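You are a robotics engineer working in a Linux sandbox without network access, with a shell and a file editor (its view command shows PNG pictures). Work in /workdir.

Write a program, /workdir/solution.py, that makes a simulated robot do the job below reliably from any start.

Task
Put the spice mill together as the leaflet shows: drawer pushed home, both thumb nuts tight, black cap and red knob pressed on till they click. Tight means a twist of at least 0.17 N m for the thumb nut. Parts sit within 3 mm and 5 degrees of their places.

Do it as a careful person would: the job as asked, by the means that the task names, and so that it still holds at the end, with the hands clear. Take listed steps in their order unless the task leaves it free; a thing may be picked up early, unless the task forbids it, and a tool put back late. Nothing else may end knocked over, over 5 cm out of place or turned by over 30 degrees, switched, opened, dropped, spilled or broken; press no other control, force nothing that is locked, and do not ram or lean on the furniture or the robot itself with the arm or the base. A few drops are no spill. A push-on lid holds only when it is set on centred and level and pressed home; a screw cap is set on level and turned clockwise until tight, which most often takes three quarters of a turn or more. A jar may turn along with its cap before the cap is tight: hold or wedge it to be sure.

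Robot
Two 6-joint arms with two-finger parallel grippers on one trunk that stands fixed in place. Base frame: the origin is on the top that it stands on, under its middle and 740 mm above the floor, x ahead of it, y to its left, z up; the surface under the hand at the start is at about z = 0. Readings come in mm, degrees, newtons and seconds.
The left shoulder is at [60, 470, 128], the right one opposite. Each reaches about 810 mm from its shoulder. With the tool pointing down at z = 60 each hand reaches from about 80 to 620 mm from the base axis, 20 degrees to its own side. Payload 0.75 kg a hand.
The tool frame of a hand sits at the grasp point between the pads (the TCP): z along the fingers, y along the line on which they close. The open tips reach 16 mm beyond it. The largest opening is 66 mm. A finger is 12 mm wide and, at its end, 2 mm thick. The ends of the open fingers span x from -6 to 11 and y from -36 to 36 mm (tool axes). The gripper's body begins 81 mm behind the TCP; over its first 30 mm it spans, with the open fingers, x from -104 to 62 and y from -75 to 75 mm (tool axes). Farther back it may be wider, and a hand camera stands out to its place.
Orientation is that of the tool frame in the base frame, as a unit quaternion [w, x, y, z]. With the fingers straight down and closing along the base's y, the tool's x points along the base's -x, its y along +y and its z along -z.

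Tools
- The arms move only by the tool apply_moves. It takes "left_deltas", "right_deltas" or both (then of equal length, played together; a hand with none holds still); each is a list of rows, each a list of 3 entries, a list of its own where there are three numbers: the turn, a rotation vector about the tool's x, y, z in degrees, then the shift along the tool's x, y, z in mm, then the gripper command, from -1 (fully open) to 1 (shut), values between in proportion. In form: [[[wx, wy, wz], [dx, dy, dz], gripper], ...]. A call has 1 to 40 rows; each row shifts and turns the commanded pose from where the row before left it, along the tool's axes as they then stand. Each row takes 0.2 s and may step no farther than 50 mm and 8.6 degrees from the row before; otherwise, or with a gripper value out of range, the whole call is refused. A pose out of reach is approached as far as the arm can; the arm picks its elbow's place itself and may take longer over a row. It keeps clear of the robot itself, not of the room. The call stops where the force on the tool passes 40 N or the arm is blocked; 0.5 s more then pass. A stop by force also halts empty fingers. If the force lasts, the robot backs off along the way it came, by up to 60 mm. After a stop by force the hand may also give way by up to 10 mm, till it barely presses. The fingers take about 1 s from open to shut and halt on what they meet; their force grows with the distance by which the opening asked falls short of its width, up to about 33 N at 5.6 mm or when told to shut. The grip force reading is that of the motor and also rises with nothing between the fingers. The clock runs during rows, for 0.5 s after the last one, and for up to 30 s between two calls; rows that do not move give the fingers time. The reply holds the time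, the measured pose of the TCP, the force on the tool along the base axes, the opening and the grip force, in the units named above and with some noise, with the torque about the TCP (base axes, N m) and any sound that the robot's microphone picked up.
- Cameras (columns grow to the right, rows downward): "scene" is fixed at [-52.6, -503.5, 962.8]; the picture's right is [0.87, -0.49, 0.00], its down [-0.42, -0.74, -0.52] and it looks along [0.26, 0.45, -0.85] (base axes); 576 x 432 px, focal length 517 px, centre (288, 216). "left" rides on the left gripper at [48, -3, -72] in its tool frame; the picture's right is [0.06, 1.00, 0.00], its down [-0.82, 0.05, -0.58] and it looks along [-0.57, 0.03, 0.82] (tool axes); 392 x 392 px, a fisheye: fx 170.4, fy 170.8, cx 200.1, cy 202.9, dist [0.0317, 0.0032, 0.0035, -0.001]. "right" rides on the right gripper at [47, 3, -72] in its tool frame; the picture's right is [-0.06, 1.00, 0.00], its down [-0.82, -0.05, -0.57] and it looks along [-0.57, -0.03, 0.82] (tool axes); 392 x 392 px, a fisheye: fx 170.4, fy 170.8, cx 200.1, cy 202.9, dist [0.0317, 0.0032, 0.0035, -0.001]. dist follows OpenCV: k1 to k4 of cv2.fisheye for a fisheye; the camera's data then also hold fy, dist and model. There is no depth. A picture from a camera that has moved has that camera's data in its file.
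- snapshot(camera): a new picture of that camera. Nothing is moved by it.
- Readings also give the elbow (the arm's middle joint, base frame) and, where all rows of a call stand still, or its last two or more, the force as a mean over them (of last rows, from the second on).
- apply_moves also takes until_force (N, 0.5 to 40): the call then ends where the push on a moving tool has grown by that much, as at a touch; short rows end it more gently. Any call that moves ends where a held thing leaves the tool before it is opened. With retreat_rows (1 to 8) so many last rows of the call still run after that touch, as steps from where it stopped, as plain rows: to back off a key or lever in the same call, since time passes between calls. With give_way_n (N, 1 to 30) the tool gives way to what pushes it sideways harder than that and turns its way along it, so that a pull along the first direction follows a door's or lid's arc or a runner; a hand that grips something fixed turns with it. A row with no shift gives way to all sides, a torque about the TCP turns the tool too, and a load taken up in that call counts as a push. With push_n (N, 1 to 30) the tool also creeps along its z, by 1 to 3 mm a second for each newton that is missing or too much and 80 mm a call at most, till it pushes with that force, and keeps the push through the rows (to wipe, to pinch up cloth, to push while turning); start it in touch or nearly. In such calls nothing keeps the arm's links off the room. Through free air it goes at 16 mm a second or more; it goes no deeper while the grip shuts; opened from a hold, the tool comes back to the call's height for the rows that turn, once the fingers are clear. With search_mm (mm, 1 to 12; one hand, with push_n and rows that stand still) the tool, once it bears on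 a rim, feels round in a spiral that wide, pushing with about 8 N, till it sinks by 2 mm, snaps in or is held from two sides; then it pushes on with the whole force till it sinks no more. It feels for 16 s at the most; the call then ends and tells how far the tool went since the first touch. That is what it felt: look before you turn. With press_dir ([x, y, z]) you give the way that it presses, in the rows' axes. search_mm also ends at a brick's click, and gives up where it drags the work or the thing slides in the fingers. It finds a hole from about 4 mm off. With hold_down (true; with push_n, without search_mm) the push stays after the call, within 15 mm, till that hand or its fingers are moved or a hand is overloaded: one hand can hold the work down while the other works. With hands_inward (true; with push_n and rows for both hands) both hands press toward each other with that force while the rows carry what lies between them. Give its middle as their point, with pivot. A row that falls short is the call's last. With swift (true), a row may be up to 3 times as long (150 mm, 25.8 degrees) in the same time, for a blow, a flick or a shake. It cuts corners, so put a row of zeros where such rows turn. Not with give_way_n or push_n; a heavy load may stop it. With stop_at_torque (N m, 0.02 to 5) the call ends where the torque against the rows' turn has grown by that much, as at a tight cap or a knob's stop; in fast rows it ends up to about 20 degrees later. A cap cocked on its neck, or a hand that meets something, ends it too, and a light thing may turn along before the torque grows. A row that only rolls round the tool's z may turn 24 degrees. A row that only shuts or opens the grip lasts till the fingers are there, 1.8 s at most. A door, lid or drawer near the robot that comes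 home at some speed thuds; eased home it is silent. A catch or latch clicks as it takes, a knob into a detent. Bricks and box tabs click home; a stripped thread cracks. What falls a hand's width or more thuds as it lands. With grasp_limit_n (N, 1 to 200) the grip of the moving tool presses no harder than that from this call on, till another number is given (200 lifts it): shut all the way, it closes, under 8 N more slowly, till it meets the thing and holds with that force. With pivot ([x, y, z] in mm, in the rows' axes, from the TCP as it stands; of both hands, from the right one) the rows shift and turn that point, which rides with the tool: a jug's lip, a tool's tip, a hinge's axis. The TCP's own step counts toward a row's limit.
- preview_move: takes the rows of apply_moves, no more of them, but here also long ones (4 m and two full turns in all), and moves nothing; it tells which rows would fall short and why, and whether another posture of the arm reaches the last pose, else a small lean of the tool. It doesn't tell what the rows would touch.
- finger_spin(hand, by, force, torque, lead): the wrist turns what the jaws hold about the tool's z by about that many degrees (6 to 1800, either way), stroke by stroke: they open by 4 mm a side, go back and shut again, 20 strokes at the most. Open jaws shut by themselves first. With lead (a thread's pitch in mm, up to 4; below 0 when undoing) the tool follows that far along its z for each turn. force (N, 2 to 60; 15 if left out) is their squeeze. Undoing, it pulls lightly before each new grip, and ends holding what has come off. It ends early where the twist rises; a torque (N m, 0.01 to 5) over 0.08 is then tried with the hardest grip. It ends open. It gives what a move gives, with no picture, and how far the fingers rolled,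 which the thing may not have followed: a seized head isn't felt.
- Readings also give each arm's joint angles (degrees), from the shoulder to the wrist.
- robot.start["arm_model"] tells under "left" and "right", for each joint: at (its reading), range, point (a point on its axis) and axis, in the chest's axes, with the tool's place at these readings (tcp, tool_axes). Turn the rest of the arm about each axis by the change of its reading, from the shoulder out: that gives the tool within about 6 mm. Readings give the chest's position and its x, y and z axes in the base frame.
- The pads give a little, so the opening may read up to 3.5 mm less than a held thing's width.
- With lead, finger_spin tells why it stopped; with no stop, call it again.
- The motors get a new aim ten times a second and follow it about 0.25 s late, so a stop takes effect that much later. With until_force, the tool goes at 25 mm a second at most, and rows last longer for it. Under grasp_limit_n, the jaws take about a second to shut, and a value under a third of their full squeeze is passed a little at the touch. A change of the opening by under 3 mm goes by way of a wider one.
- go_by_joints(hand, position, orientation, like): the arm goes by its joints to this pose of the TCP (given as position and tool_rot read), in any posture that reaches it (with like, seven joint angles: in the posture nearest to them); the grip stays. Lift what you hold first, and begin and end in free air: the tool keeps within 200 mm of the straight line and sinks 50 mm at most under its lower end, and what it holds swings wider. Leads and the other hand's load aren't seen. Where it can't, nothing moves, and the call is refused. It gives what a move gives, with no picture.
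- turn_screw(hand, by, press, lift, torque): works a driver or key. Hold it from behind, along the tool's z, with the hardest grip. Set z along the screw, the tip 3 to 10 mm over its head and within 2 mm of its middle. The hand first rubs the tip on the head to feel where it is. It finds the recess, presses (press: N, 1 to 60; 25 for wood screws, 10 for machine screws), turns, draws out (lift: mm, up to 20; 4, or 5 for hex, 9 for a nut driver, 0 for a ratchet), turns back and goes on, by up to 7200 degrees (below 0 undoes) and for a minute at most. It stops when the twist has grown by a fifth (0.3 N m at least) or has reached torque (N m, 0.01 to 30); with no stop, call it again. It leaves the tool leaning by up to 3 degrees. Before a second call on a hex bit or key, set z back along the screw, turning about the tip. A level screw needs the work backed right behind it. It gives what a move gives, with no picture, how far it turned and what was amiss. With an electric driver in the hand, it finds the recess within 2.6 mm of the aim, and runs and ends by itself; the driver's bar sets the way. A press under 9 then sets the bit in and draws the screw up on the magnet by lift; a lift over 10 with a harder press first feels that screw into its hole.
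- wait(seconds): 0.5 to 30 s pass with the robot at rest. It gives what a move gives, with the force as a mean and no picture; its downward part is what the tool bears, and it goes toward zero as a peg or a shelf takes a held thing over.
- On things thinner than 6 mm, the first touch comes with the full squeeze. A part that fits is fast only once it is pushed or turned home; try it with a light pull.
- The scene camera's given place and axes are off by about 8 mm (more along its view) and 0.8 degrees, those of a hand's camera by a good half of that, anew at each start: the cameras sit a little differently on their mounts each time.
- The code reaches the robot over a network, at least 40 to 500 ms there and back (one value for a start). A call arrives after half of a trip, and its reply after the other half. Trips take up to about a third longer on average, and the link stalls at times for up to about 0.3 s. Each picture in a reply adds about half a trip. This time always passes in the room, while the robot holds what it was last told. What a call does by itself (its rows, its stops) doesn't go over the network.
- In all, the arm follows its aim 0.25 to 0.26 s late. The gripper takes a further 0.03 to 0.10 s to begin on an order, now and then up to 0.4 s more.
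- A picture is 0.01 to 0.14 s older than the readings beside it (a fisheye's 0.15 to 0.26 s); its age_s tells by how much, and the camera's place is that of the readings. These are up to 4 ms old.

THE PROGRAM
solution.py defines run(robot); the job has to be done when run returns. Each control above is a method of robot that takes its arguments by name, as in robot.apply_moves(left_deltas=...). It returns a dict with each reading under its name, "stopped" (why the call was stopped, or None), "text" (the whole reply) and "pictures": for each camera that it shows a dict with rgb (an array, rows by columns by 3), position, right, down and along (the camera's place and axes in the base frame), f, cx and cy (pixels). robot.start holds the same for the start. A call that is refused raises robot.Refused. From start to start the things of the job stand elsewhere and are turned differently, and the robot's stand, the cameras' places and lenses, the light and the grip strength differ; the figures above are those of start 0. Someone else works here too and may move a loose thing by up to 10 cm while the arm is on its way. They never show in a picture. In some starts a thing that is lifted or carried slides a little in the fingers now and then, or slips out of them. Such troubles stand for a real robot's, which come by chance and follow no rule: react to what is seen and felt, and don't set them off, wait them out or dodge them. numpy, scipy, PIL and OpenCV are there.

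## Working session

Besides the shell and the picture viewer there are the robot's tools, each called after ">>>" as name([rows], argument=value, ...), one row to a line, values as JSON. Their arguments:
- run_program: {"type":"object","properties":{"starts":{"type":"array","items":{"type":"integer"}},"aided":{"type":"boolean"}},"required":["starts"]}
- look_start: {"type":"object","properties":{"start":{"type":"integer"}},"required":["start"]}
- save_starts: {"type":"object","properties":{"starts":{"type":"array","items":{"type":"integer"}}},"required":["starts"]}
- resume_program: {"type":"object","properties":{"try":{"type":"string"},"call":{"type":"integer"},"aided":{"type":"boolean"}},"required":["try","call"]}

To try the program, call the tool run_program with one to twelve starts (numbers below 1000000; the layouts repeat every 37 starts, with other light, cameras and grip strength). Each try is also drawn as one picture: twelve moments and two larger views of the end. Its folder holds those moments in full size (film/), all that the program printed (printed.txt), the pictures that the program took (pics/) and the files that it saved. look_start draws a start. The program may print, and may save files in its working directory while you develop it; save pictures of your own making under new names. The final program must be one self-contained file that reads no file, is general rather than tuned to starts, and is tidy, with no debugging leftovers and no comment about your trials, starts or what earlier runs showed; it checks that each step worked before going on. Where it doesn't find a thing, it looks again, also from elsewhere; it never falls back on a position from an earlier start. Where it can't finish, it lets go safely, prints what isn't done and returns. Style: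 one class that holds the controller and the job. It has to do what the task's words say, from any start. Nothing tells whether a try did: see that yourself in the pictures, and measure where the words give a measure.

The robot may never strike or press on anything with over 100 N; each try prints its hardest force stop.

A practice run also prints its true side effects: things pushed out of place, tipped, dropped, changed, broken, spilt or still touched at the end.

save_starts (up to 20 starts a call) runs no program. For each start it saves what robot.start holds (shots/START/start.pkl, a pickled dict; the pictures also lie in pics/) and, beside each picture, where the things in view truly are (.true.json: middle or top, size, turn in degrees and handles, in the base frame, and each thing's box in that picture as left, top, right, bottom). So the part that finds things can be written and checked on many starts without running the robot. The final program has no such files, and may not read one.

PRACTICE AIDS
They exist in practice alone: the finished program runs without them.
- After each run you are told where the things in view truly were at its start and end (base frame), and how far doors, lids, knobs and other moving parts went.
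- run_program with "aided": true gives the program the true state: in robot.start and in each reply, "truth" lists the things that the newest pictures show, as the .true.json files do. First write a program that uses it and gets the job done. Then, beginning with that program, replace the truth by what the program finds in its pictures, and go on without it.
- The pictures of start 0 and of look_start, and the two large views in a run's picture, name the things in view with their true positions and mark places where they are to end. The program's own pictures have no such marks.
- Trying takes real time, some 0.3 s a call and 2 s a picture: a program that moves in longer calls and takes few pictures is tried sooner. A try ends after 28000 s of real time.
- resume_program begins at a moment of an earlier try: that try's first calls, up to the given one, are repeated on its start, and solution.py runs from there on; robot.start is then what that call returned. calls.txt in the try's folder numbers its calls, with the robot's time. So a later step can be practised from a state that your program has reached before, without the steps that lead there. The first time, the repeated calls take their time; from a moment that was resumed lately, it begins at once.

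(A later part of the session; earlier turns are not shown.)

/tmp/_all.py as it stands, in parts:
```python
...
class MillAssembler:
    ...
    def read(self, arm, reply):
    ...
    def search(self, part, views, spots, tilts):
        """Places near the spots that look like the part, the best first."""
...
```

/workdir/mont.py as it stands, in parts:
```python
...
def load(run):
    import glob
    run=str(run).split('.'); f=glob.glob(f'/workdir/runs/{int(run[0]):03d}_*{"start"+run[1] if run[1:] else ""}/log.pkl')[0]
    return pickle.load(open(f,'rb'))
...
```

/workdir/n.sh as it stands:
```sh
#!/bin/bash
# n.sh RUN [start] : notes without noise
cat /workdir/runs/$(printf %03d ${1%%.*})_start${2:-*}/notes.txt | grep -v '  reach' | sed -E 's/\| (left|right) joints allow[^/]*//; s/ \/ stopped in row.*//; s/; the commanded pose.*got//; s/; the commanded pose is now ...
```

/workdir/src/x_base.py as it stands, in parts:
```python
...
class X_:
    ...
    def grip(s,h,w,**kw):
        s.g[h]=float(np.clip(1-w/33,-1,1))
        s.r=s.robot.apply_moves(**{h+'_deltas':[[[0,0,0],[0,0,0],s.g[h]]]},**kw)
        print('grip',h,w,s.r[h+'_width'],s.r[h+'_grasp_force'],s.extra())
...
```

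```bash
cd /workdir && for s in 0 1 3; do echo "######## $s"; W=150 ./n.sh 36 $s | sed -n '/CHECKPOINT 0/,$p' | grep -E "=====|DROP|second|TROUBLE|RESULT|GAVE|END|plan" | sed -E 's/^[0-9]+ //; s/ +/ /g' | awk '{printf "%s\n",$0}' | grep -vE "plan .* True" | cut -c1-110; done
```

```text
######## 0
===== drawer
p43 182s drawer DROP 5 14 held[3.3 0.1 9.3] ax[-9.9 0.1] 
p43 186s TROUBLE the drawer slipped out of the fingers
p45 194s drawer second -0.02 @[395.1 202.4 24.8] t176.8 err[ 7. -145. -10.] T0 y31
p49 225s drawer second 0.54 @[395.9 344. 35.7] t0.4 err[ 8. -3. 1.] T0 y-1
p53 239s drawer DROP 5 13 held[2.8 0. 9.7] ax[-9.8 -0.6] 
p53 243s TROUBLE the drawer slipped out of the fingers
p58 270s drawer second 0.43 @[444.7 335.3 32.7] t89.1 err[ 8. -4. 4.] T90 y113
p58 270s TROUBLE no hand gets a hold of the drawer
p58 275s TROUBLE no hand gets a hold of the drawer
p58 279s TROUBLE no hand gets a hold of the drawer
p58 282s TROUBLE no hand gets a hold of the drawer
p58 282s TROUBLE no hand gets a hold of the drawer
p58 282s TROUBLE no hand gets a hold of the drawer
GAVE UP drawer no hand gets a hold of the drawer
===== ring burr
p62 298s ring burr DROP 7 13 held[ 2.5 0.2 10.3] ax[ 9.7 -0.5] 
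p62 302s TROUBLE the ring burr slipped out of the fingers
p67 322s ring burr second 0.63 @[355. 253.8 29.6] t0.4 err[ 8. -2. -0.] T0 y-1
p71 337s ring burr DROP 9 11 held[3.5 0.1 9.9] ax[11.8 -0.3] 
p71 341s TROUBLE the ring burr slipped out of the fingers
p73 352s ring burr second 0.07 @[324.9 65.5 36.9] t32.6 err[ 16. -14. -50.] T169 y15
p93 406s ring burr second 0.06 @[306.8 408.2 44.7] t75.6 err[ -2. 328. -42.] T169 y39
p95 415s ring burr second 0.07 @[308.9 432.8 42. ] t78.9 err[ -0. 353. -45.] T169 y31
p97 426s ring burr second -0.05 @[ 181.1 -505.5 15.1] t151.0 err[-128. -585. -72.] T169 y-8
p97 426s TROUBLE the ring burr is nowhere to be seen
p115 480s ring burr second 0.10 @[314. 391. 42.8] t84.3 err[ 5. 311. -44.] T169 y-7
p116 483s TROUBLE the ring burr is nowhere to be seen
p134 533s ring burr second 0.08 @[314. 410.2 40.8] t100.5 err[ 5. 330. -46.] T169 y4
p136 540s ring burr second 0.11 @[309.3 448.5 36.5] t73.7 err[ 0. 368. -50.] T169 y-0
p138 547s TROUBLE the ring burr is nowhere to be seen
p156 599s ring burr second 0.11 @[311. 383.2 38.1] t83.6 err[ 2. 303. -49.] T169 y-23
p158 616s TROUBLE the ring burr is nowhere to be seen
p176 668s ring burr second 0.06 @[311.5 437. 41.2] t86.5 err[ 2. 357. -46.] T169 y-15
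p178 672s ring burr second 0.17 @[305.7 375.7 44.1] t86.7 err[ -3. 296. -43.] T169 y31
p178 672s plan 16.77 left False 50.00
p179 678s TROUBLE the ring burr is no longer there
p181 690s ring burr second 0.07 @[303.9 387.3 44.8] t59.5 err[ -5. 307. -42.] T169 y-40
p186 712s ring burr second 0.02 @[312.6 378.8 43.7] t99.7 err[ 4. 299. -43.] T169 y2
p204 765s ring burr second 0.07 @[318.3 401.4 42.3] t91.3 err[ 9. 321. -45.] T169 y-7
p207 776s ring burr second 0.11 @[311.1 440.3 41.4] t98.9 err[ 2. 360. -46.] T169 y-13
p207 776s TROUBLE the ring burr is nowhere to be seen
GAVE UP ring burr the ring burr is nowhere to be seen
===== spindle
p212 805s spindle DROP 6 9 held[ 3.3 -0. 10.3] ax[0.2 0.1] 
p212 808s TROUBLE the spindle slipped out of the fingers
p214 818s spindle second 0.07 @[304.9 76.4 23.6] t86.6 err[-10. 6. -80.] T77 y11
p237 892s spindle second -0.06 @[172. 381.7 57.4] t24.0 err[-143. 312. -47.] T77 y35
p237 892s TROUBLE the spindle is nowhere to be seen
p255 944s spindle second 0.09 @[ 164.4 -496.3 13.2] t98.5 err[-151. -566. -91.] T77 y-35
p257 951s spindle second -0.00 @[ 222.7 -523.7 40.4] t67.1 err[ -92. -594. -64.] T77 y23
p259 963s spindle second 0.04 @[299.5 423.8 28.5] t83.8 err[-16. 354. -76.] T77 y13
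p260 968s TROUBLE the spindle is nowhere to be seen
p278 1022s spindle second 0.01 @[301.9 433.1 70.3] t27.6 err[-13. 363. -34.] T77 y11
p281 1042s TROUBLE the spindle is nowhere to be seen
p299 1098s spindle second 0.01 @[298. 418. 26.6] t93.2 err[-17. 348. -77.] T77 y12
p301 1108s TROUBLE the spindle is nowhere to be seen
p320 1165s spindle second 0.07 @[300.4 413.9 26.9] t93.7 err[-15. 344. -77.] T77 y-36
p322 1176s spindle second 0.10 @[ 164.3 -496.4 13.1] t99.1 err[-151. -566. -91.] T77 y-1
p323 1184s TROUBLE the spindle is nowhere to be seen
p341 1236s spindle second 0.08 @[ 193.7 -534.4 42.6] t40.5 err[-121. -604. -61.] T77 y9
p343 1249s spindle second 0.01 @[297.8 412.5 29.1] t91.8 err[-17. 342. -75.] T77 y30
p344 1252s TROUBLE the spindle is nowhere to be seen
p362 1308s spindle second 0.08 @[ 216.6 -517.8 13.6] t91.7 err[ -98. -588. -90.] T77 y15
p364 1319s spindle second 0.06 @[289.1 408.7 61.2] t53.3 err[-26. 339. -43.] T77 y39
p366 1327s TROUBLE the spindle is nowhere to be seen
GAVE UP spindle the spindle is nowhere to be seen
===== hopper
p370 1347s hopper DROP 1 13 held[3.5 0.2 9.2] ax[ 0.3 -0.2] true[-126. 78.5 53. ] y-41 t0
p370 1350s TROUBLE the hopper slipped out of the fingers
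p375 1368s hopper second 0.45 @[359.5 199.4 27.2] t77.8 err[ 6. -3. 0.] T78
p375 1368s plan 7.36 left False 40.00
p382 1407s hopper second 0.45 @[430.1 178.2 23.4] t0.4 err[ 7. -4. 0.] T0
p385 1420s TROUBLE the hopper slipped out of the fingers
p387 1432s hopper second 0.40 @[433.9 183.7 22.8] t0.4 err[ 7. -3. -0.] T0
p391 1448s hopper DROP 5 7 held[ 2.6 -0. 7.7] ax[ 0.2 -0.4] true[-108. 113.5 53. ] y59 t0
p391 1452s TROUBLE the hopper slipped out of the fingers
p393 1460s hopper second 0.07 @[303. 54.5 41.7] t53.0 err[-84. 86. 16.] T78
p397 1485s hopper second 0.50 @[389.9 -37.7 28.3] t77.4 err[ 3. -6. 2.] T78
p402 1507s hopper RESULT 2 [1] held[ 4. -0. 11.4] ax[40.8 -1.1] true[ -3. -1.5 217. ] y-172 t1
===== bridge
p407 1540s bridge DROP 4 9 held[ 1.5 0.1 10.5] ax[0.2 0.8] 
p407 1543s TROUBLE the bridge slipped out of the fingers
p412 1565s bridge second 0.47 @[374.8 258. 21.3] t3.6 err[ 7. -3. 0.] T0 y-1
p416 1582s bridge DROP 13 26 held[ 1.6 0.1 17. ] ax[10.1 0.5] 
p416 1587s TROUBLE the bridge slipped out of the fingers
p418 1597s bridge second 0.56 @[354. 170.2 9.8] t46.8 err[ 5. -3. -1.] T134 y-1
p418 1597s TROUBLE no hand gets a hold of the bridge
p418 1601s TROUBLE no hand gets a hold of the bridge
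p418 1604s TROUBLE no hand gets a hold of the bridge
p418 1607s TROUBLE no hand gets a hold of the bridge
p418 1610s TROUBLE no hand gets a hold of the bridge
p418 1610s TROUBLE no hand gets a hold of the bridge
GAVE UP bridge no hand gets a hold of the bridge
===== thumb nut
p422 1626s thumb nut DROP 16 26 held[ 2.9 -0.2 10.2] ax[21.7 0.3] 
p422 1631s TROUBLE the thumb nut slipped out of the fingers
p424 1641s thumb nut second 0.05 @[ 360.3 -107.8 21.2] t83.6 err[ 91. -15. 4.] T0
p428 1658s thumb nut second 0.51 @[271.9 -96.1 17.2] t1.3 err[ 3. -3. 0.] T0
p432 1682s thumb nut DROP 6 14 held[ 4.1 0.2 12.3] ax[-11.7 0.2] 
p432 1686s TROUBLE the thumb nut slipped out of the fingers
p437 1713s thumb nut second 0.47 @[300. -43.4 5.7] t3.7 err[ 4. -2. -1.] T0
p442 1740s thumb nut RESULT 2 [2] held[ 3.9 0. 10. ] ax[-9.6 -0.1] true[ 42. -0.5 166. ] y4 t2
===== thumb nut
p447 1779s thumb nut DROP 3 8 held[ 3.5 -0. 10.4] ax[ 3.7 -0.4] 
p447 1782s TROUBLE the thumb nut slipped out of the fingers
p449 1791s thumb nut second -0.08 @[275.2 116.9 23.5] t54.2 err[48. 53. 2.] T0
p453 1810s thumb nut second 0.40 @[231.8 61.7 24.1] t1.0 err[ 5. -2. 2.] T0
p457 1826s thumb nut DROP 23 31 held[ 2.6 0.1 12.2] ax[11.2 0.4] true[ 16. -85.5 52. ] y-75 t0
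p457 1833s TROUBLE the thumb nut slipped out of the fingers
p459 1841s thumb nut second -0.07 @[277.1 111.6 19.2] t38.8 err[45. -0. -3.] T180
p463 1857s thumb nut second 0.43 @[236.2 109.3 20.3] t1.1 err[ 4. -3. -2.] T180
p468 1880s thumb nut RESULT 2 [179] held[ 2.5 0.2 12.6] ax[ 8.7 -0.1] true[-42. -0.5 172. ] y102 t179
===== spacer
p473 1910s spacer DROP 7 14 held[4.3 0.1 9.4] ax[-0.9 0. ] true[114. 21.5 39. ] y12 t0
p473 1914s TROUBLE the spacer slipped out of the fingers
p478 1942s spacer second 0.48 @[345.2 -68.8 8.6] t87.5 err[ 4. -5. 1.] T90
p478 1942s plan 11.09 right False 69.45
p485 1983s spacer second 0.59 @[ 293.4 -151.7 19. ] t0.5 err[ 3. -4. -0.] T180
p489 2001s spacer DROP 1 13 held[ 1.5 -0.2 9.5] ax[-27.5 -0.1] 
p489 2003s TROUBLE the spacer slipped out of the fingers
p491 2012s spacer second 0.02 @[ 353.8 -102.8 11.3] t82.6 err[54. 34. -8.] T180
p495 2027s spacer second 0.62 @[ 302.4 -140.3 19.5] t0.3 err[ 2. -3. 0.] T180
p500 2048s spacer RESULT 2 [179] held[3.7 0. 8.9] ax[-29.4 0.3] true[ 1. 1.5 200. ] y-77 t179
===== crank
p505 2075s crank DROP 3 23 held[ 1.6 -0.5 11.6] ax[30.1 -1.1] 
p505 2078s TROUBLE the crank slipped out of the fingers
p510 2112s crank second 0.42 @[ 204.2 -155.1 20.9] t2.2 err[ 2. -2. -0.] T0 y-1
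p514 2131s crank DROP 8 18 held[ 4. -0.3 10.2] ax[-28.3 -0.3] 
p514 2135s TROUBLE the crank slipped out of the fingers
p516 2146s crank second 0.34 @[291. -71.5 10.6] t2.6 err[ 4. -5. -0.] T0 y-1
p521 2180s crank RESULT 2 [3] held[ 2.8 0.1 11.6] ax[ 1.6 -0.7] true[ 33. 2.5 203. ] y1 t3
===== red knob
p526 2212s red knob DROP 12 27 held[4. 0. 8.2] ax[18.8 0.4] 
p526 2216s TROUBLE the red knob slipped out of the fingers
p531 2234s red knob second 0.45 @[362.7 -5.1 19.1] t136.8 err[ 6. -6. 1.] T135
p531 2234s plan 20.41 right False -88.16
p538 2272s red knob second 0.46 @[ 132.3 -323.3 11.2] t82.1 err[ 1. -1. 0.] T81
p538 2272s plan 17.25 right False -73.07
p540 2286s TROUBLE the fingers came down on something
p540 2288s plan 17.46 right False -72.95
p542 2296s TROUBLE the fingers came down on something
p542 2299s plan 18.96 right False -72.90
p544 2306s TROUBLE the fingers came down on something
p544 2309s plan 23.17 right False -72.95
p546 2316s TROUBLE the fingers came down on something
p546 2319s plan 20.58 right False -72.96
p548 2326s TROUBLE the fingers came down on something
p548 2329s plan 26.05 right False -72.96
p550 2336s TROUBLE the fingers came down on something
p550 2339s plan 23.11 right False -73.04
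p552 2350s TROUBLE the fingers came down on something
GAVE UP red knob the fingers came down on something
===== black cap
p553 2360s TROUBLE the black cap is no longer there
p555 2375s black cap second 0.47 @[365.7 -55.6 6.1] t2.0 err[ 4. -6. -2.] T0
p559 2403s black cap DROP 8 13 held[ 3.2 0.2 12.7] ax[-4.3 0.3] true[129. 51.5 40. ] y44 t5
p559 2408s TROUBLE the black cap slipped out of the fingers
p564 2433s black cap second 0.19 @[368.6 14.1 11.8] t75.2 err[ 25. 1. -11.] T87
p564 2433s TROUBLE no hand gets a hold of the black cap
p564 2437s TROUBLE no hand gets a hold of the black cap
p564 2441s TROUBLE no hand gets a hold of the black cap
p564 2444s TROUBLE no hand gets a hold of the black cap
p564 2444s TROUBLE no hand gets a hold of the black cap
p564 2444s TROUBLE no hand gets a hold of the black cap
GAVE UP black cap no hand gets a hold of the black cap
END t 2450.4 cpu 319 real 1931 in calls 1542 MB 677
######## 1
===== drawer
p51 228s drawer DROP 1 23 held[3.2 0.2 9.9] ax[ 0.2 -0. ] 
p51 232s TROUBLE the drawer slipped out of the fingers
p56 260s drawer second 0.77 @[142. 238.8 19.9] t0.2 err[1. 2. 2.] T0 y1
p60 280s drawer DROP 8 21 held[ 2.9 -0. 10.2] ax[ 0.3 -0.4] 
p60 284s TROUBLE the drawer slipped out of the fingers
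p62 296s drawer second 0.10 @[221.9 104.1 62.4] t117.2 err[ 85. -78. 44.] T180 y103
p66 324s drawer second 0.50 @[137.9 184.2 20.2] t179.8 err[1. 2. 2.] T180 y1
p66 324s plan 36.00 left False -18.15
p77 393s drawer second 0.51 @[126.5 309.9 20.8] t179.2 err[-0. -0. 3.] T180 y1
p77 393s plan 36.42 left False 18.82
p87 452s drawer second 0.85 @[ 85.9 131.6 18.9] t0.4 err[ 2. -0. 1.] T0 y1
p92 478s drawer RESULT 2 [0] held[ 2.8 -0.1 8.8] ax[-9.8 -0.2] true[ -1.9 -68.5 117. ] y0 t0
===== ring burr
p97 514s ring burr DROP 7 11 held[2.7 0.3 9.8] ax[0.4 1.4] true[136. -47. 41.] y141 t0
p97 518s TROUBLE the ring burr slipped out of the fingers
p102 542s ring burr second 0.64 @[176.5 134.3 15.1] t12.6 err[ 0. 1. -1.] T12 y1
p107 558s ring burr DROP 8 20 held[3.9 0.8 8.3] ax[0.3 1.9] true[60.6 79.5 46. ] y56 t13
p107 563s TROUBLE the ring burr slipped out of the fingers
p113 594s ring burr second 0.05 @[220.9 131.4 33.5] t165.4 err[232. 61. 20.] T180 y14
p131 647s ring burr second 0.15 @[305. 388.6 45.5] t94.4 err[316. 319. 32.] T180 y-45
p133 656s ring burr second 0.05 @[314.2 414.8 44.3] t96.6 err[325. 345. 31.] T180 y-22
p135 667s ring burr second 0.01 @[186.6 509. 16.7] t126.2 err[198. 439. 4.] T180 y29
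p136 674s TROUBLE the ring burr is nowhere to be seen
p154 730s ring burr second 0.11 @[304.5 388. 41.1] t92.8 err[315. 318. 28.] T180 y-14
p156 734s ring burr second 0.04 @[308.4 420.2 43.5] t79.2 err[319. 350. 31.] T180 y-18
p158 744s ring burr second 0.02 @[145.9 232.7 20. ] t96.2 err[157. 163. 7.] T180 y19
p160 755s ring burr second 0.02 @[182.7 509.5 14.9] t55.5 err[194. 439. 2.] T180 y1
p160 755s TROUBLE the ring burr is nowhere to be seen
p178 809s ring burr second 0.03 @[303.2 421.5 40.5] t98.6 err[314. 351. 27.] T180 y30
p180 817s ring burr second 0.08 @[153.5 207.7 8.4] t4.6 err[165. 138. -5.] T180 y-42
p183 835s ring burr second 0.01 @[197.7 507.7 17.6] t115.2 err[209. 438. 5.] T180 y10
p183 835s TROUBLE the ring burr is nowhere to be seen
p201 892s ring burr second 0.10 @[304.5 428.7 44.8] t93.9 err[316. 359. 32.] T180 y-29
p204 909s ring burr second -0.00 @[ 198.6 -520.6 23.5] t94.6 err[ 210. -591. 10.] T180 y40
p204 909s TROUBLE the ring burr is nowhere to be seen
p222 967s ring burr second 0.12 @[297.5 443.6 43.5] t93.7 err[309. 374. 31.] T180 y-19
p224 976s ring burr second 0.11 @[307.5 391.8 38.5] t114.9 err[318. 322. 25.] T180 y-23
p227 991s ring burr second -0.00 @[213.6 506.9 18. ] t74.0 err[225. 437. 5.] T180 y8
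p227 991s TROUBLE the ring burr is nowhere to be seen
p245 1040s ring burr second 0.11 @[306.6 421.6 39.2] t105.8 err[318. 352. 26.] T180 y4
p247 1049s ring burr second 0.07 @[134.4 240.9 26.7] t84.3 err[145. 171. 14.] T180 y37
p248 1055s TROUBLE the ring burr is nowhere to be seen
GAVE UP ring burr the ring burr is nowhere to be seen
===== spindle
p251 1073s spindle DROP 23 25 held[ 3.1 -0. 7.7] ax[ 0.4 -0. ] 
p251 1080s TROUBLE the spindle slipped out of the fingers
p253 1093s spindle second 0.05 @[262.9 57.4 43.7] t75.4 err[ 26. 12. -44.] T75 y41
p258 1117s spindle second 0.07 @[169.9 270.7 10.8] t91.3 err[-67. 226. -77.] T75 y37
p276 1172s spindle second 0.07 @[290. 424.2 25.7] t99.4 err[ 53. 379. -62.] T75 y-41
p277 1178s TROUBLE the spindle is nowhere to be seen
p295 1234s spindle second 0.06 @[287.9 434.2 23.6] t91.0 err[ 51. 389. -64.] T75 y43
p297 1246s spindle second -0.06 @[ 244. -525. 16.1] t92.0 err[ 7. -570. -72.] T75 y-20
p297 1246s TROUBLE the spindle is nowhere to be seen
p315 1306s spindle second 0.07 @[285.2 424.1 55.3] t57.8 err[ 48. 379. -33.] T75 y24
p316 1313s TROUBLE the spindle is nowhere to be seen
p334 1370s spindle second 0.05 @[288.2 435.7 27.7] t101.1 err[ 51. 391. -60.] T75 y31
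p336 1379s spindle second 0.02 @[ 214.3 -532.1 32.2] t117.0 err[ -23. -577. -56.] T75 y13
p336 1379s TROUBLE the spindle is nowhere to be seen
p354 1436s spindle second 0.02 @[281.1 420.7 52.5] t57.9 err[ 44. 376. -36.] T75 y-4
p355 1444s TROUBLE the spindle is nowhere to be seen
p373 1500s spindle second 0.06 @[288.9 418.7 28. ] t96.3 err[ 52. 374. -60.] T75 y35
p375 1510s TROUBLE the spindle is nowhere to be seen
p393 1567s spindle second 0.03 @[287.9 416.9 26. ] t92.1 err[ 51. 372. -62.] T75 y-37
< truncated lines 235-328 >
...@[125.2 208.6 19. ] t105.1 err[-213. 161. -7.] T0 y-59
p805 3266s crank second 0.05 @[387.9 82.1 4.9] t158.9 err[ 50. 34. -21.] T0 y-4
p807 3282s crank second 0.14 @[212.7 506.4 19. ] t106.4 err[-125. 458. -7.] T0 y-97
p807 3282s TROUBLE the crank is nowhere to be seen
p825 3362s crank second 0.10 @[388.6 88.6 11.2] t73.9 err[ 51. 41. -15.] T0 y177
p827 3376s crank second 0.11 @[204. 506.7 11.2] t52.9 err[-134. 459. -15.] T0 y-97
p829 3389s crank second 0.10 @[389.3 76.3 7.5] t78.6 err[ 51. 28. -19.] T0 y-3
p831 3405s crank second 0.11 @[ 391.7 -272.3 13.2] t70.4 err[ 54. -320. -13.] T0 y172
p831 3405s TROUBLE the crank is nowhere to be seen
p849 3484s crank second 0.11 @[382.1 75.2 22.9] t159.6 err[44. 27. -3.] T0 y-3
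p851 3498s crank second 0.10 @[206.5 509.5 12.9] t51.1 err[-132. 461. -13.] T0 y83
p851 3498s TROUBLE the crank is nowhere to be seen
p869 3574s crank second 0.07 @[389.3 82.8 10.6] t137.6 err[ 51. 35. -15.] T0 y-3
p871 3590s crank second 0.13 @[214.3 505.2 7.9] t87.1 err[-124. 457. -18.] T0 y-97
p871 3590s TROUBLE the crank is nowhere to be seen
p889 3664s crank second 0.10 @[389.6 77. 15.1] t72.0 err[ 52. 29. -11.] T0 y176
p891 3676s crank second 0.13 @[204.6 507.3 10.9] t67.9 err[-133. 459. -15.] T0 y83
p891 3676s TROUBLE the crank is nowhere to be seen
p909 3753s crank second 0.11 @[389.8 73.4 9. ] t69.1 err[ 52. 25. -17.] T0 y-4
p911 3765s crank second 0.13 @[204.2 507.9 9.5] t56.3 err[-134. 460. -16.] T0 y-98
p911 3765s TROUBLE the crank is nowhere to be seen
p930 3854s crank second 0.05 @[388.1 83.9 13.2] t65.5 err[ 50. 36. -13.] T0 y-178
p930 3854s TROUBLE the crank is nowhere to be seen
GAVE UP crank the crank is nowhere to be seen
===== red knob
p934 3885s red knob DROP 10 17 held[ 2.1 -0. 8.5] ax[-19. 0.] 
p934 3889s TROUBLE the red knob slipped out of the fingers
p939 3913s red knob second 0.42 @[248.8 -97.2 11. ] t82.2 err[ 5. 3. -0.] T82
p939 3913s plan 6.25 right False 50.00
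p946 3962s red knob second 0.44 @[131. 11.7 17.7] t0.5 err[ 2. 1. -0.] T0
p950 3982s red knob DROP 4 14 held[3.6 0. 9.3] ax[ 1. -0.3] true[-57.9 133.9 49. ] y150 t0
p950 3985s TROUBLE the red knob slipped out of the fingers
p952 4002s red knob second 0.45 @[161. 33.3 15.6] t0.4 err[ 2. 1. -2.] T0
p957 4031s red knob RESULT 2 [2] held[ 2.9 0.2 10.9] ax[-0.9 -0.5] true[ 69.1 -0.3 206. ] y49 t2
===== black cap
p963 4073s black cap DROP 9 14 held[ 4.7 -0.3 12.7] ax[-18. -0.] 
p963 4077s TROUBLE the black cap slipped out of the fingers
p968 4105s black cap second 0.17 @[350.9 20.7 21.8] t32.3 err[ 64. 138. 14.] T180
p970 4116s TROUBLE the black cap is no longer there
p972 4126s black cap second 0.15 @[351.4 16.7 15.5] t23.0 err[ 64. 134. 8.] T180
p976 4149s black cap second 0.17 @[ 289.8 -114.1 13. ] t13.4 err[3. 3. 5.] T180
p980 4173s black cap DROP 7 16 held[ 6.3 0.4 13.3] ax[-8.4 3.8] 
p980 4177s TROUBLE the black cap slipped out of the fingers
p985 4205s black cap second 0.21 @[334.9 86.9 23.6] t21.4 err[38. 88. 16.] T180
p988 4224s TROUBLE the black cap is no longer there
p990 4241s black cap second 0.17 @[334. 86.1 24. ] t22.8 err[37. 87. 16.] T180
p994 4256s black cap second 0.18 @[334.1 88.2 24.5] t22.6 err[37. 89. 17.] T180
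p997 4279s TROUBLE the fingers missed the black cap
p999 4293s black cap second 0.19 @[333.1 85.7 23.1] t26.4 err[36. 87. 15.] T180
p1002 4308s TROUBLE the fingers missed the black cap
p1007 4336s black cap second 0.19 @[333.7 84.8 21.5] t157.6 err[37. 86. 14.] T180
p1007 4336s plan 34.18 left False -58.35
p1009 4346s TROUBLE the black cap is no longer there
p1011 4360s black cap second 0.12 @[336.6 74.1 26.4] t84.9 err[40. 75. 18.] T180
p1015 4373s black cap second 0.36 @[298. 4.1 7.7] t174.2 err[ 1. 5. -0.] T180
p1015 4373s plan 42.99 right False -41.81
p1017 4396s TROUBLE the fingers came down on something
GAVE UP black cap the fingers came down on something
END t 4402.2 cpu 689 real 3413 in calls 2651 MB 871
######## 3
===== drawer
p50 226s drawer DROP 6 17 held[4. 0.2 9.1] ax[-0.2 0. ] 
p50 230s TROUBLE the drawer slipped out of the fingers
p52 242s drawer second 0.67 @[302.2 185.6 36.2] t0.7 err[1. 5. 1.] T0 y-0
p56 258s drawer DROP 1 13 held[ 3.6 0.1 10.6] ax[-10. -0.] 
p56 261s TROUBLE the drawer slipped out of the fingers
p58 273s drawer second 0.65 @[297.8 193.5 36.1] t0.3 err[2. 4. 1.] T0 y-0
p63 292s drawer RESULT 2 [0] held[ 3.2 0. 10.4] ax[-9.8 -0.1] true[ -1.5 -66.1 115. ] y0 t0
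===== ring burr
p68 324s ring burr DROP 10 16 held[3.2 0.4 9.5] ax[2.9 1.6] 
p68 328s TROUBLE the ring burr slipped out of the fingers
p90 393s ring burr second 0.09 @[299.5 356.5 46.9] t100.4 err[-65. 266. 19.] T0 y-10
p92 405s ring burr second 0.06 @[346.1 -44.9 27. ] t154.7 err[ -18. -136. -1.] T0 y-17
p94 416s ring burr second 0.05 @[185.9 449.9 13.8] t162.5 err[-178. 359. -14.] T0 y13
p96 427s ring burr second 0.45 @[364.6 94.9 31.7] t0.8 err[1. 4. 4.] T0 y-0
p100 450s ring burr DROP 12 18 held[ 1. -0.8 12.2] ax[ 0.5 -0.3] true[ 3.6 -91.8 56. ] y102 t0
p100 455s TROUBLE the ring burr slipped out of the fingers
p102 460s ring burr second 0.06 @[335.8 27.1 33.6] t70.1 err[ 9. 7. -57.] T47 y39
p123 527s ring burr second 0.05 @[298. 374.5 40.4] t72.1 err[-29. 355. -51.] T47 y38
p125 537s ring burr second 0.05 @[185.9 450. 11.5] t164.0 err[-141. 430. -80.] T47 y4
p127 548s ring burr second 0.07 @[330.1 -57. 39.1] t78.4 err[ 3. -77. -52.] T47 y13
p127 548s TROUBLE the ring burr is nowhere to be seen
p145 603s ring burr second 0.10 @[299.7 368. 37.5] t95.7 err[-27. 348. -53.] T47 y-30
p147 610s ring burr second 0.08 @[184.9 451.2 13.9] t160.2 err[-142. 431. -77.] T47 y3
p149 618s ring burr second 0.05 @[298. 313.5 41.4] t98.1 err[-29. 293. -50.] T47 y40
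p149 618s TROUBLE the ring burr is nowhere to be seen
p167 674s ring burr second 0.07 @[291.7 351.2 51.8] t88.7 err[-35. 331. -39.] T47 y15
p170 687s ring burr second -0.02 @[306. 324.2 40.4] t70.7 err[-21. 304. -51.] T47 y6
p172 698s ring burr second 0.10 @[345.3 -33.7 23.1] t17.9 err[ 18. -54. -68.] T47 y-24
p172 698s TROUBLE the ring burr is nowhere to be seen
p190 754s ring burr second 0.13 @[301.7 369.9 44.4] t99.2 err[-25. 350. -47.] T47 y-33
p192 769s ring burr second 0.11 @[341. -41.9 25.7] t165.1 err[ 14. -62. -65.] T47 y-23
p194 784s ring burr second 0.03 @[185.6 449.8 12.4] t20.7 err[-141. 430. -79.] T47 y-3
p194 784s TROUBLE the ring burr is nowhere to be seen
p212 838s ring burr second 0.03 @[304.3 375.2 47.2] t92.5 err[-23. 355. -44.] T47 y-1
p214 852s ring burr second 0.11 @[341.9 -41.5 22.4] t171.6 err[ 15. -62. -69.] T47 y-22
p214 852s TROUBLE the ring burr is nowhere to be seen
p232 909s ring burr second 0.04 @[299.5 369.6 38.4] t77.9 err[-27. 350. -53.] T47 y-17
p235 917s ring burr second 0.08 @[297.5 303.5 42.5] t64.4 err[-30. 283. -49.] T47 y-14
p237 930s ring burr second 0.14 @[340.7 -42.9 32.8] t163.5 err[ 14. -63. -58.] T47 y-24
p237 930s TROUBLE the ring burr is nowhere to be seen
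GAVE UP ring burr the ring burr is nowhere to be seen
===== spindle
p240 952s spindle DROP 1 6 held[ 3. 0. 11.1] ax[-9.8 -0.3] 
p240 954s TROUBLE the spindle slipped out of the fingers
p242 965s spindle second 0.03 @[346.1 84.9 18.9] t92.1 err[ 0. -28. -1.] T91 y-21
p246 984s spindle second 0.17 @[347.3 115. 15.3] t88.7 err[ 1. 2. -5.] T91 y-16
p246 984s TROUBLE no hand gets a hold of the spindle
p246 988s TROUBLE no hand gets a hold of the spindle
p246 991s TROUBLE no hand gets a hold of the spindle
p246 994s TROUBLE no hand gets a hold of the spindle
p246 997s TROUBLE no hand gets a hold of the spindle
p246 997s TROUBLE no hand gets a hold of the spindle
p246 997s TROUBLE no hand gets a hold of the spindle
GAVE UP spindle no hand gets a hold of the spindle
===== hopper
p250 1012s hopper DROP 9 25 held[2.7 0.1 9.3] ax[19.5 0.3] 
p250 1016s TROUBLE the hopper slipped out of the fingers
p252 1027s hopper second 0.46 @[360.9 250.1 44. ] t76.7 err[ 1. 4. -0.] T78
p256 1043s hopper DROP 9 11 held[ 3.1 0. 10.6] ax[-41. 0.1] 
p256 1048s TROUBLE the hopper slipped out of the fingers
p258 1055s hopper second 0.15 @[300.2 21.7 44.3] t63.4 err[-156. -105. 17.] T78
p262 1072s hopper second 0.45 @[457.5 132.2 26.8] t77.0 err[ 1. 5. -0.] T78
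p267 1094s hopper RESULT 2 [0] held[2.6 0.1 8.7] ax[40.9 -0.2] true[ 3.1 4. 213. ] y-30 t0
===== bridge
p272 1128s bridge DROP 14 15 held[ 3. -0.3 10.8] ax[-9.4 -0.7] 
p272 1133s TROUBLE the bridge slipped out of the fingers
p274 1145s bridge second -0.03 @[331.3 11.9 22.7] t50.3 err[-82. -74. 4.] T0 y34
p278 1170s bridge second 0.56 @[414.4 90.3 20.4] t2.9 err[1. 4. 1.] T0 y0
p282 1194s bridge DROP 12 13 held[ 4.3 -0.1 15. ] ax[-10.5 0.5] true[ -43.5 -109.9 48. ] y-75 t0
p282 1199s TROUBLE the bridge slipped out of the fingers
p284 1210s bridge second 0.05 @[321.7 19.3 62.8] t59.9 err[-28. -21. -22.] T0 y36
p305 1280s bridge second 0.18 @[291. -32.6 11.1] t73.1 err[-59. -73. -74.] T0 y3
p305 1280s TROUBLE no hand gets a hold of the bridge
p305 1284s TROUBLE no hand gets a hold of the bridge
p305 1287s TROUBLE no hand gets a hold of the bridge
p305 1290s TROUBLE no hand gets a hold of the bridge
p305 1292s TROUBLE no hand gets a hold of the bridge
p305 1292s TROUBLE no hand gets a hold of the bridge
GAVE UP bridge no hand gets a hold of the bridge
===== thumb nut
p309 1308s thumb nut DROP 3 34 held[ 3.4 -0.2 10.6] ax[ 8.5 -0.8] 
p309 1312s TROUBLE the thumb nut slipped out of the fingers
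p314 1334s thumb nut second 0.32 @[ 328.2 -349.6 22.8] t89.4 err[2. 2. 1.] T90
p318 1357s thumb nut DROP 8 21 held[ 3.4 -0.2 9.6] ax[40.5 -1.3] 
p318 1361s TROUBLE the thumb nut slipped out of the fingers
p323 1385s thumb nut second 0.43 @[ 348.8 -265.9 17.4] t1.9 err[1. 1. 0.] T0
p328 1404s thumb nut RESULT 2 [2] held[ 3.6 -0.1 9.9] ax[-8.8 0.8] true[ 41.9 -2. 168. ] y175 t2
===== thumb nut
p333 1434s thumb nut DROP 2 8 held[ 2.8 -0. 8.5] ax[-10.3 0.8] 
p333 1437s TROUBLE the thumb nut slipped out of the fingers
p338 1457s thumb nut second 0.44 @[ 361.9 -158.5 17.6] t0.6 err[1. 2. 1.] T0
p342 1474s thumb nut DROP 1 23 held[ 3.6 0.1 10.7] ax[7.5 0.2] 
p342 1477s TROUBLE the thumb nut slipped out of the fingers
p347 1498s thumb nut second 0.33 @[ 351.9 -148.6 11.4] t57.3 err[1. 2. 0.] T57
p349 1513s TROUBLE the fingers came down on something
p354 1538s thumb nut RESULT 2 [1] held[ 2.9 -0.1 14.3] ax[-41. -0.4] true[-43.7 -0.3 167. ] y-9 t1
===== spacer
p359 1567s spacer DROP 6 7 held[ 3.5 -0.1 10.6] ax[-20.5 0.3] 
p359 1570s TROUBLE the spacer slipped out of the fingers
p364 1597s spacer second 0.03 @[363.9 138.9 12. ] t63.7 err[ 45. 136. -60.] T17
p383 1657s spacer second 0.11 @[185. 418. 23.6] t81.3 err[-134. 415. -48.] T17
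p385 1669s spacer second 0.04 @[ 267.1 -175.2 28.3] t86.0 err[ -52. -178. -44.] T17
p385 1669s TROUBLE the spacer is nowhere to be seen
p403 1722s spacer second 0.07 @[ 266.2 -169.3 19.4] t76.8 err[ -53. -172. -53.] T17
p405 1733s spacer second 0.10 @[184.8 416.5 15.2] t82.4 err[-134. 413. -57.] T17
p405 1733s TROUBLE the spacer is nowhere to be seen
p423 1786s spacer second 0.11 @[184. 417.5 24.4] t86.1 err[-135. 415. -48.] T17
p425 1796s spacer second 0.07 @[ 267.8 -170.3 16.4] t81.8 err[ -51. -173. -56.] T17
p427 1812s spacer second -0.03 @[429. 77.3 15.9] t72.7 err[110. 74. -56.] T17
p427 1812s TROUBLE the spacer is nowhere to be seen
p445 1863s spacer second 0.06 @[ 269.2 -169.8 13.9] t67.4 err[ -50. -173. -58.] T17
p447 1873s spacer second 0.09 @[183.1 415.1 26.1] t81.8 err[-136. 412. -46.] T17
p447 1873s TROUBLE the spacer is nowhere to be seen
p465 1925s spacer second 0.09 @[188.1 410.5 33.3] t80.7 err[-131. 408. -39.] T17
p467 1939s spacer second 0.09 @[ 271. -168.3 10.6] t89.4 err[ -48. -171. -61.] T17
p467 1939s TROUBLE the spacer is nowhere to be seen
p485 1994s spacer second 0.14 @[185.3 416.2 17.1] t86.6 err[-134. 413. -55.] T17
p487 2008s spacer second 0.04 @[ 271.9 -168.5 15.1] t74.6 err[ -47. -171. -57.] T17
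p487 2008s TROUBLE the spacer is nowhere to be seen
p505 2059s spacer second 0.10 @[ 268.9 -169.2 11.5] t80.8 err[ -50. -172. -60.] T17
p507 2072s spacer second 0.11 @[183.7 416.2 26.1] t87.6 err[-135. 413. -46.] T17
p507 2072s TROUBLE the spacer is nowhere to be seen
GAVE UP spacer the spacer is nowhere to be seen
===== crank
p511 2094s crank DROP 10 27 held[ 3.7 -0.1 11.1] ax[19. 0.5] 
p511 2098s TROUBLE the crank slipped out of the fingers
p513 2109s crank second 0.44 @[ 402.4 -235.5 21.8] t0.8 err[0. 1. 1.] T0 y-0
p517 2128s crank DROP 17 19 held[5.2 0. 8.8] ax[-19. -0.1] 
p517 2134s TROUBLE the crank slipped out of the fingers
p519 2148s crank second -0.03 @[265.8 38.7 27.4] t2.6 err[-135. 216. 6.] T0 y125
p523 2193s crank second 0.12 @[ 434.2 -272.5 6.3] t106.0 err[ 33. -96. -15.] T0 y-29
p525 2207s crank second 0.16 @[ 352.2 -147.1 17. ] t11.3 err[-49. 30. -4.] T0 y-117
p543 2277s crank second 0.35 @[ 401.1 -175.3 22. ] t1.4 err[0. 2. 1.] T0 y-0
p548 2309s crank RESULT 2 [4] held[5.9 0.1 8.9] ax[-20.6 1.9] true[ 34.7 -1.4 201. ] y1 t4
===== red knob
p553 2334s red knob DROP 3 20 held[ 2.6 -0.2 8.2] ax[-19.7 -0.1] 
p553 2338s TROUBLE the red knob slipped out of the fingers
p558 2358s red knob second 0.44 @[ 189.9 -120.8 12.8] t80.7 err[1. 2. 2.] T81
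p562 2372s red knob DROP 4 14 held[ 2.6 -0. 9.9] ax[40.4 -0.6] 
p562 2375s TROUBLE the red knob slipped out of the fingers
p581 2428s TROUBLE the red knob is nowhere to be seen
p597 2470s TROUBLE the red knob is nowhere to be seen
p613 2512s TROUBLE the red knob is nowhere to be seen
p629 2554s TROUBLE the red knob is nowhere to be seen
p645 2596s TROUBLE the red knob is nowhere to be seen
p661 2638s TROUBLE the red knob is nowhere to be seen
GAVE UP red knob the red knob is nowhere to be seen
===== black cap
p665 2658s black cap DROP 5 9 held[ 4.6 -0.3 12.3] ax[-19.2 0.5] true[-63.1 129.6 40. ] y43 t1
p665 2662s TROUBLE the black cap slipped out of the fingers
p667 2677s black cap second 0.05 @[341.2 -6.1 29.5] t24.7 err[-182. 324. 21.] T0
p671 2695s black cap second 0.08 @[327. 158.9 4.5] t16.5 err[-196. 489. -4.] T0
p689 2744s black cap second 0.45 @[ 524.1 -328.9 6.3] t0.6 err[ 1. 1. -2.] T0
p693 2761s black cap DROP 5 13 held[ 2.8 -0.4 12.7] ax[-19.9 -0. ] 
p693 2765s TROUBLE the black cap slipped out of the fingers
p695 2775s black cap second 0.16 @[ 444. -116. 6.2] t27.5 err[ 32. -50. -7.] T81
p699 2800s black cap second 0.17 @[430.5 80.9 13.8] t92.4 err[ 18. 147. 1.] T81
p701 2810s black cap second 0.03 @[358.8 112.5 20.5] t77.1 err[-53. 179. 8.] T81
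p719 2856s black cap second 0.18 @[350.5 -63.6 17.8] t91.5 err[-61. 2. 5.] T81
p719 2856s TROUBLE no hand gets a hold of the black cap
p719 2861s TROUBLE no hand gets a hold of the black cap
p719 2864s TROUBLE no hand gets a hold of the black cap
p719 2868s TROUBLE no hand gets a hold of the black cap
p719 2871s TROUBLE no hand gets a hold of the black cap
p719 2871s TROUBLE no hand gets a hold of the black cap
GAVE UP black cap no hand gets a hold of the black cap
END t 2877.6 cpu 318 real 2202 in calls 1814 MB 721
```

```bash
cd /workdir && cat > sl.py <<'EOF'
"""natural slips in the logs"""
import pickle,glob,sys,numpy as np,re
np.set_printoptions(precision=0,suppress=True)
for d in sorted(glob.glob('runs/0*_start*')):
    if len(sys.argv)>1 and int(d[5:8])<int(sys.argv[1]): continue
    try: txt=open(d+'/notes.txt').read()
    except: continue
    if 'left the tool' not in txt and 'slipped' not in txt: continue
    try: L=pickle.load(open(d+'/log.pkl','rb'))
    except Exception as e: print(d,'nolog'); continue
    C=L['calls']
    for i,(name,kw,r,_,_) in enumerate(C):
        if r.get('stopped') and 'left the tool' in str(r['stopped'])+r['text']:
            h='left' if 'left_deltas' in kw else 'right'
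            j=i-1
            while j>0 and not (C[j][0]=='apply_moves' and C[j][1].get('grasp_limit_n')==200): j-=1
            p=C[j][2].get(h+'_position'); 
            prev=[c[2] for c in C[:i] if 't' in c[2]][-1]
            rows=kw[h+'_deltas']
            print(d[5:],i+L['base'],h,'dt %.1f'%(r['t']-C[j][2]['t']),'calls',i-j,'w %.0f'%C[j][2][h+'_width'],'pick',np.array(p),'from',np.array(prev[h+'_position']),'at',np.array(r[h+'_position']),re.search(r'stopped in row \d+',r['text']+str(r['stopped'])).group(0)[-6:] if 'stopped in row' in r['text']+str(r['stopped']) else '',len(rows),'grip',rows[-1][2], r.get('heard'))
EOF
python3 sl.py 2>&1 | cut -c1-200 | tail -50
```

```text
013_start0 51 left dt 10.8 calls 9 w 52 pick [288. 478. 271.] from [206. 472.  49.] at [206. 472.  79.]  row 3 3 grip 1.0 None
033_start12 204 left dt 5.0 calls 3 w 7 pick [369. 289. 119.] from [370. 290. 164.] at [316. 179. 280.]  row 9 12 grip 1.0 thud
034_start23 370 left dt 218.0 calls 140 w 56 pick [268. 426.  48.] from [280. 480. 268.] at [242. 252. 140.] row 17 24 grip 1.0 thud
034_start7 549 left dt 310.6 calls 187 w 30 pick [284. 472. 275.] from [269.   9. 157.] at [311.  62. 187.]  row 5 25 grip 1.0 None
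035_start15 179 left dt 3.1 calls 3 w 37 pick [358. 168.  50.] from [358. 168.  80.] at [358. 167.  82.]  row 1 18 grip 1.0 None
035_start15 271 left dt 5.2 calls 3 w 57 pick [218. 282.  46.] from [218. 281.  76.] at [271. 167. 167.] row 12 24 grip 1.0 None
035_start15 538 left dt 103.2 calls 57 w 33 pick [286. 471. 268.] from [351.  10. 164.] at [352.  12. 172.]  row 7 7 grip 1.0 None
035_start19 519 right dt 82.3 calls 43 w 32 pick [323.  17. 159.] from [321.  17. 153.] at [322.  16. 159.]  row 4 4 grip 0.030303030303030276 None
Traceback (most recent call last):
  File "/workdir/sl.py", line 19, in <module>
    rows=kw[h+'_deltas']
         ~~^^^^^^^^^^^^^
KeyError: 'right_deltas'
```

```bash
cd /workdir && cat > sl.py <<'EOF'
"""natural slips in the logs"""
import pickle,glob,sys,numpy as np,re
np.set_printoptions(precision=0,suppress=True)
for d in sorted(glob.glob('runs/0*_start*')):
    if len(sys.argv)>1 and int(d[5:8])<int(sys.argv[1]): continue
    try: txt=open(d+'/notes.txt').read()
    except: continue
    if 'left the tool' not in txt: continue
    try: L=pickle.load(open(d+'/log.pkl','rb'))
    except Exception as e: print(d,'nolog'); continue
    C=L['calls']; grip={'left':-1,'right':-1}; shut={}; prev=L['start']
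    for i,(name,kw,r,_,_) in enumerate(C):
        h=kw.get('hand') or ('left' if 'left_deltas' in kw else 'right')
        if name=='apply_moves':
            g=kw[h+'_deltas'][-1][2]
            if g==1 and grip[h]<1: shut[h]=(i,r)
            grip[h]=g
        if r.get('stopped') and 'left the tool' in str(r['stopped'])+r['text'] and h in shut:
            j,s=shut[h]; m=re.search(r'in row \d+',r['text']+str(r['stopped']))
            print(d[5:],i+L['base'],name[:5],h[0],'dt %.1f'%(r['t']-s['t']),'calls',i-j,'w %.0f'%s[h+'_width'],'pick',np.array(s[h+'_position']),'from',np.array(prev[h+'_position']),'at',np.array(r[h+'_position']),m and m.group(0)[3:],len(kw.get(h+'_deltas',[])),'g%.1f'%grip[h], r.get('heard'))
        if 't' in r: prev=r
EOF
python3 sl.py 2>&1 | cut -c1-200 | tail -50
```

```text
013_start0 51 apply l dt 2.1 calls 1 w 38 pick [206. 472.  49.] from [206. 472.  49.] at [206. 472.  79.] row 3 3 g1.0 None
033_start12 204 apply l dt 5.0 calls 3 w 7 pick [369. 289. 119.] from [370. 290. 164.] at [316. 179. 280.] row 9 12 g1.0 thud
034_start23 370 apply l dt 218.0 calls 140 w 56 pick [268. 426.  48.] from [280. 480. 268.] at [242. 252. 140.] row 17 24 g1.0 thud
034_start7 549 apply l dt 1.8 calls 1 w 6 pick [269.   9. 157.] from [269.   9. 157.] at [311.  62. 187.] row 5 25 g1.0 None
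035_start15 179 apply l dt 3.1 calls 3 w 37 pick [358. 168.  50.] from [358. 168.  80.] at [358. 167.  82.] row 1 18 g1.0 None
035_start15 271 apply l dt 5.2 calls 3 w 57 pick [218. 282.  46.] from [218. 281.  76.] at [271. 167. 167.] row 12 24 g1.0 None
035_start15 538 apply l dt 0.0 calls 0 w 2 pick [352.  12. 172.] from [351.  10. 164.] at [352.  12. 172.] row 7 7 g1.0 None
035_start19 519 apply r dt 3.9 calls 2 w 23 pick [323.  17. 156.] from [321.  17. 153.] at [322.  16. 159.] row 4 4 g0.0 None
035_start19 681 go_by r dt 1.2 calls 1 w 12 pick [325.  16. 168.] from [325.  16. 168.] at [327.  15. 170.] None 0 g1.0 None
035_start19 820 apply l dt 0.0 calls 0 w 11 pick [318.  14. 162.] from [322.  19. 157.] at [318.  14. 162.] row 5 7 g1.0 None
035_start19 883 apply l dt 0.0 calls 0 w 0 pick [316.  11. 162.] from [323.  16. 160.] at [316.  11. 162.] row 6 7 g1.0 None
035_start19 945 apply l dt 0.0 calls 0 w 13 pick [320.  16. 162.] from [324.  18. 157.] at [320.  16. 162.] row 4 7 g1.0 None
035_start23 183 apply l dt 4.7 calls 3 w 36 pick [226.  73.  33.] from [226.  74.  62.] at [271.  43. 112.] row 8 25 g1.0 None
035_start9 661 apply r dt 5.3 calls 5 w 26 pick [429.   8. 147.] from [427.   6. 148.] at [428.   8. 159.] row 2 2 g0.0 None
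035_start9 689 apply r dt 0.0 calls 0 w 12 pick [437.  -0. 171.] from [429.   8. 163.] at [437.  -0. 171.] row 7 7 g1.0 None
036_start0 929 apply l dt 2.3 calls 1 w 57 pick [428. 186.  48.] from [428. 186.  48.] at [428. 187.  80.] row 5 5 g1.0 None
036_start10 1035 go_by r dt 2.5 calls 2 w 22 pick [ 287. -250.   29.] from [ 286. -249.   60.] at [ 286. -249.   59.] None 0 g1.0 None
036_start10 1470 go_by r dt 2.5 calls 2 w 21 pick [ 380. -420.   21.] from [ 381. -420.   51.] at [ 382. -420.   52.] None 0 g1.0 None
```

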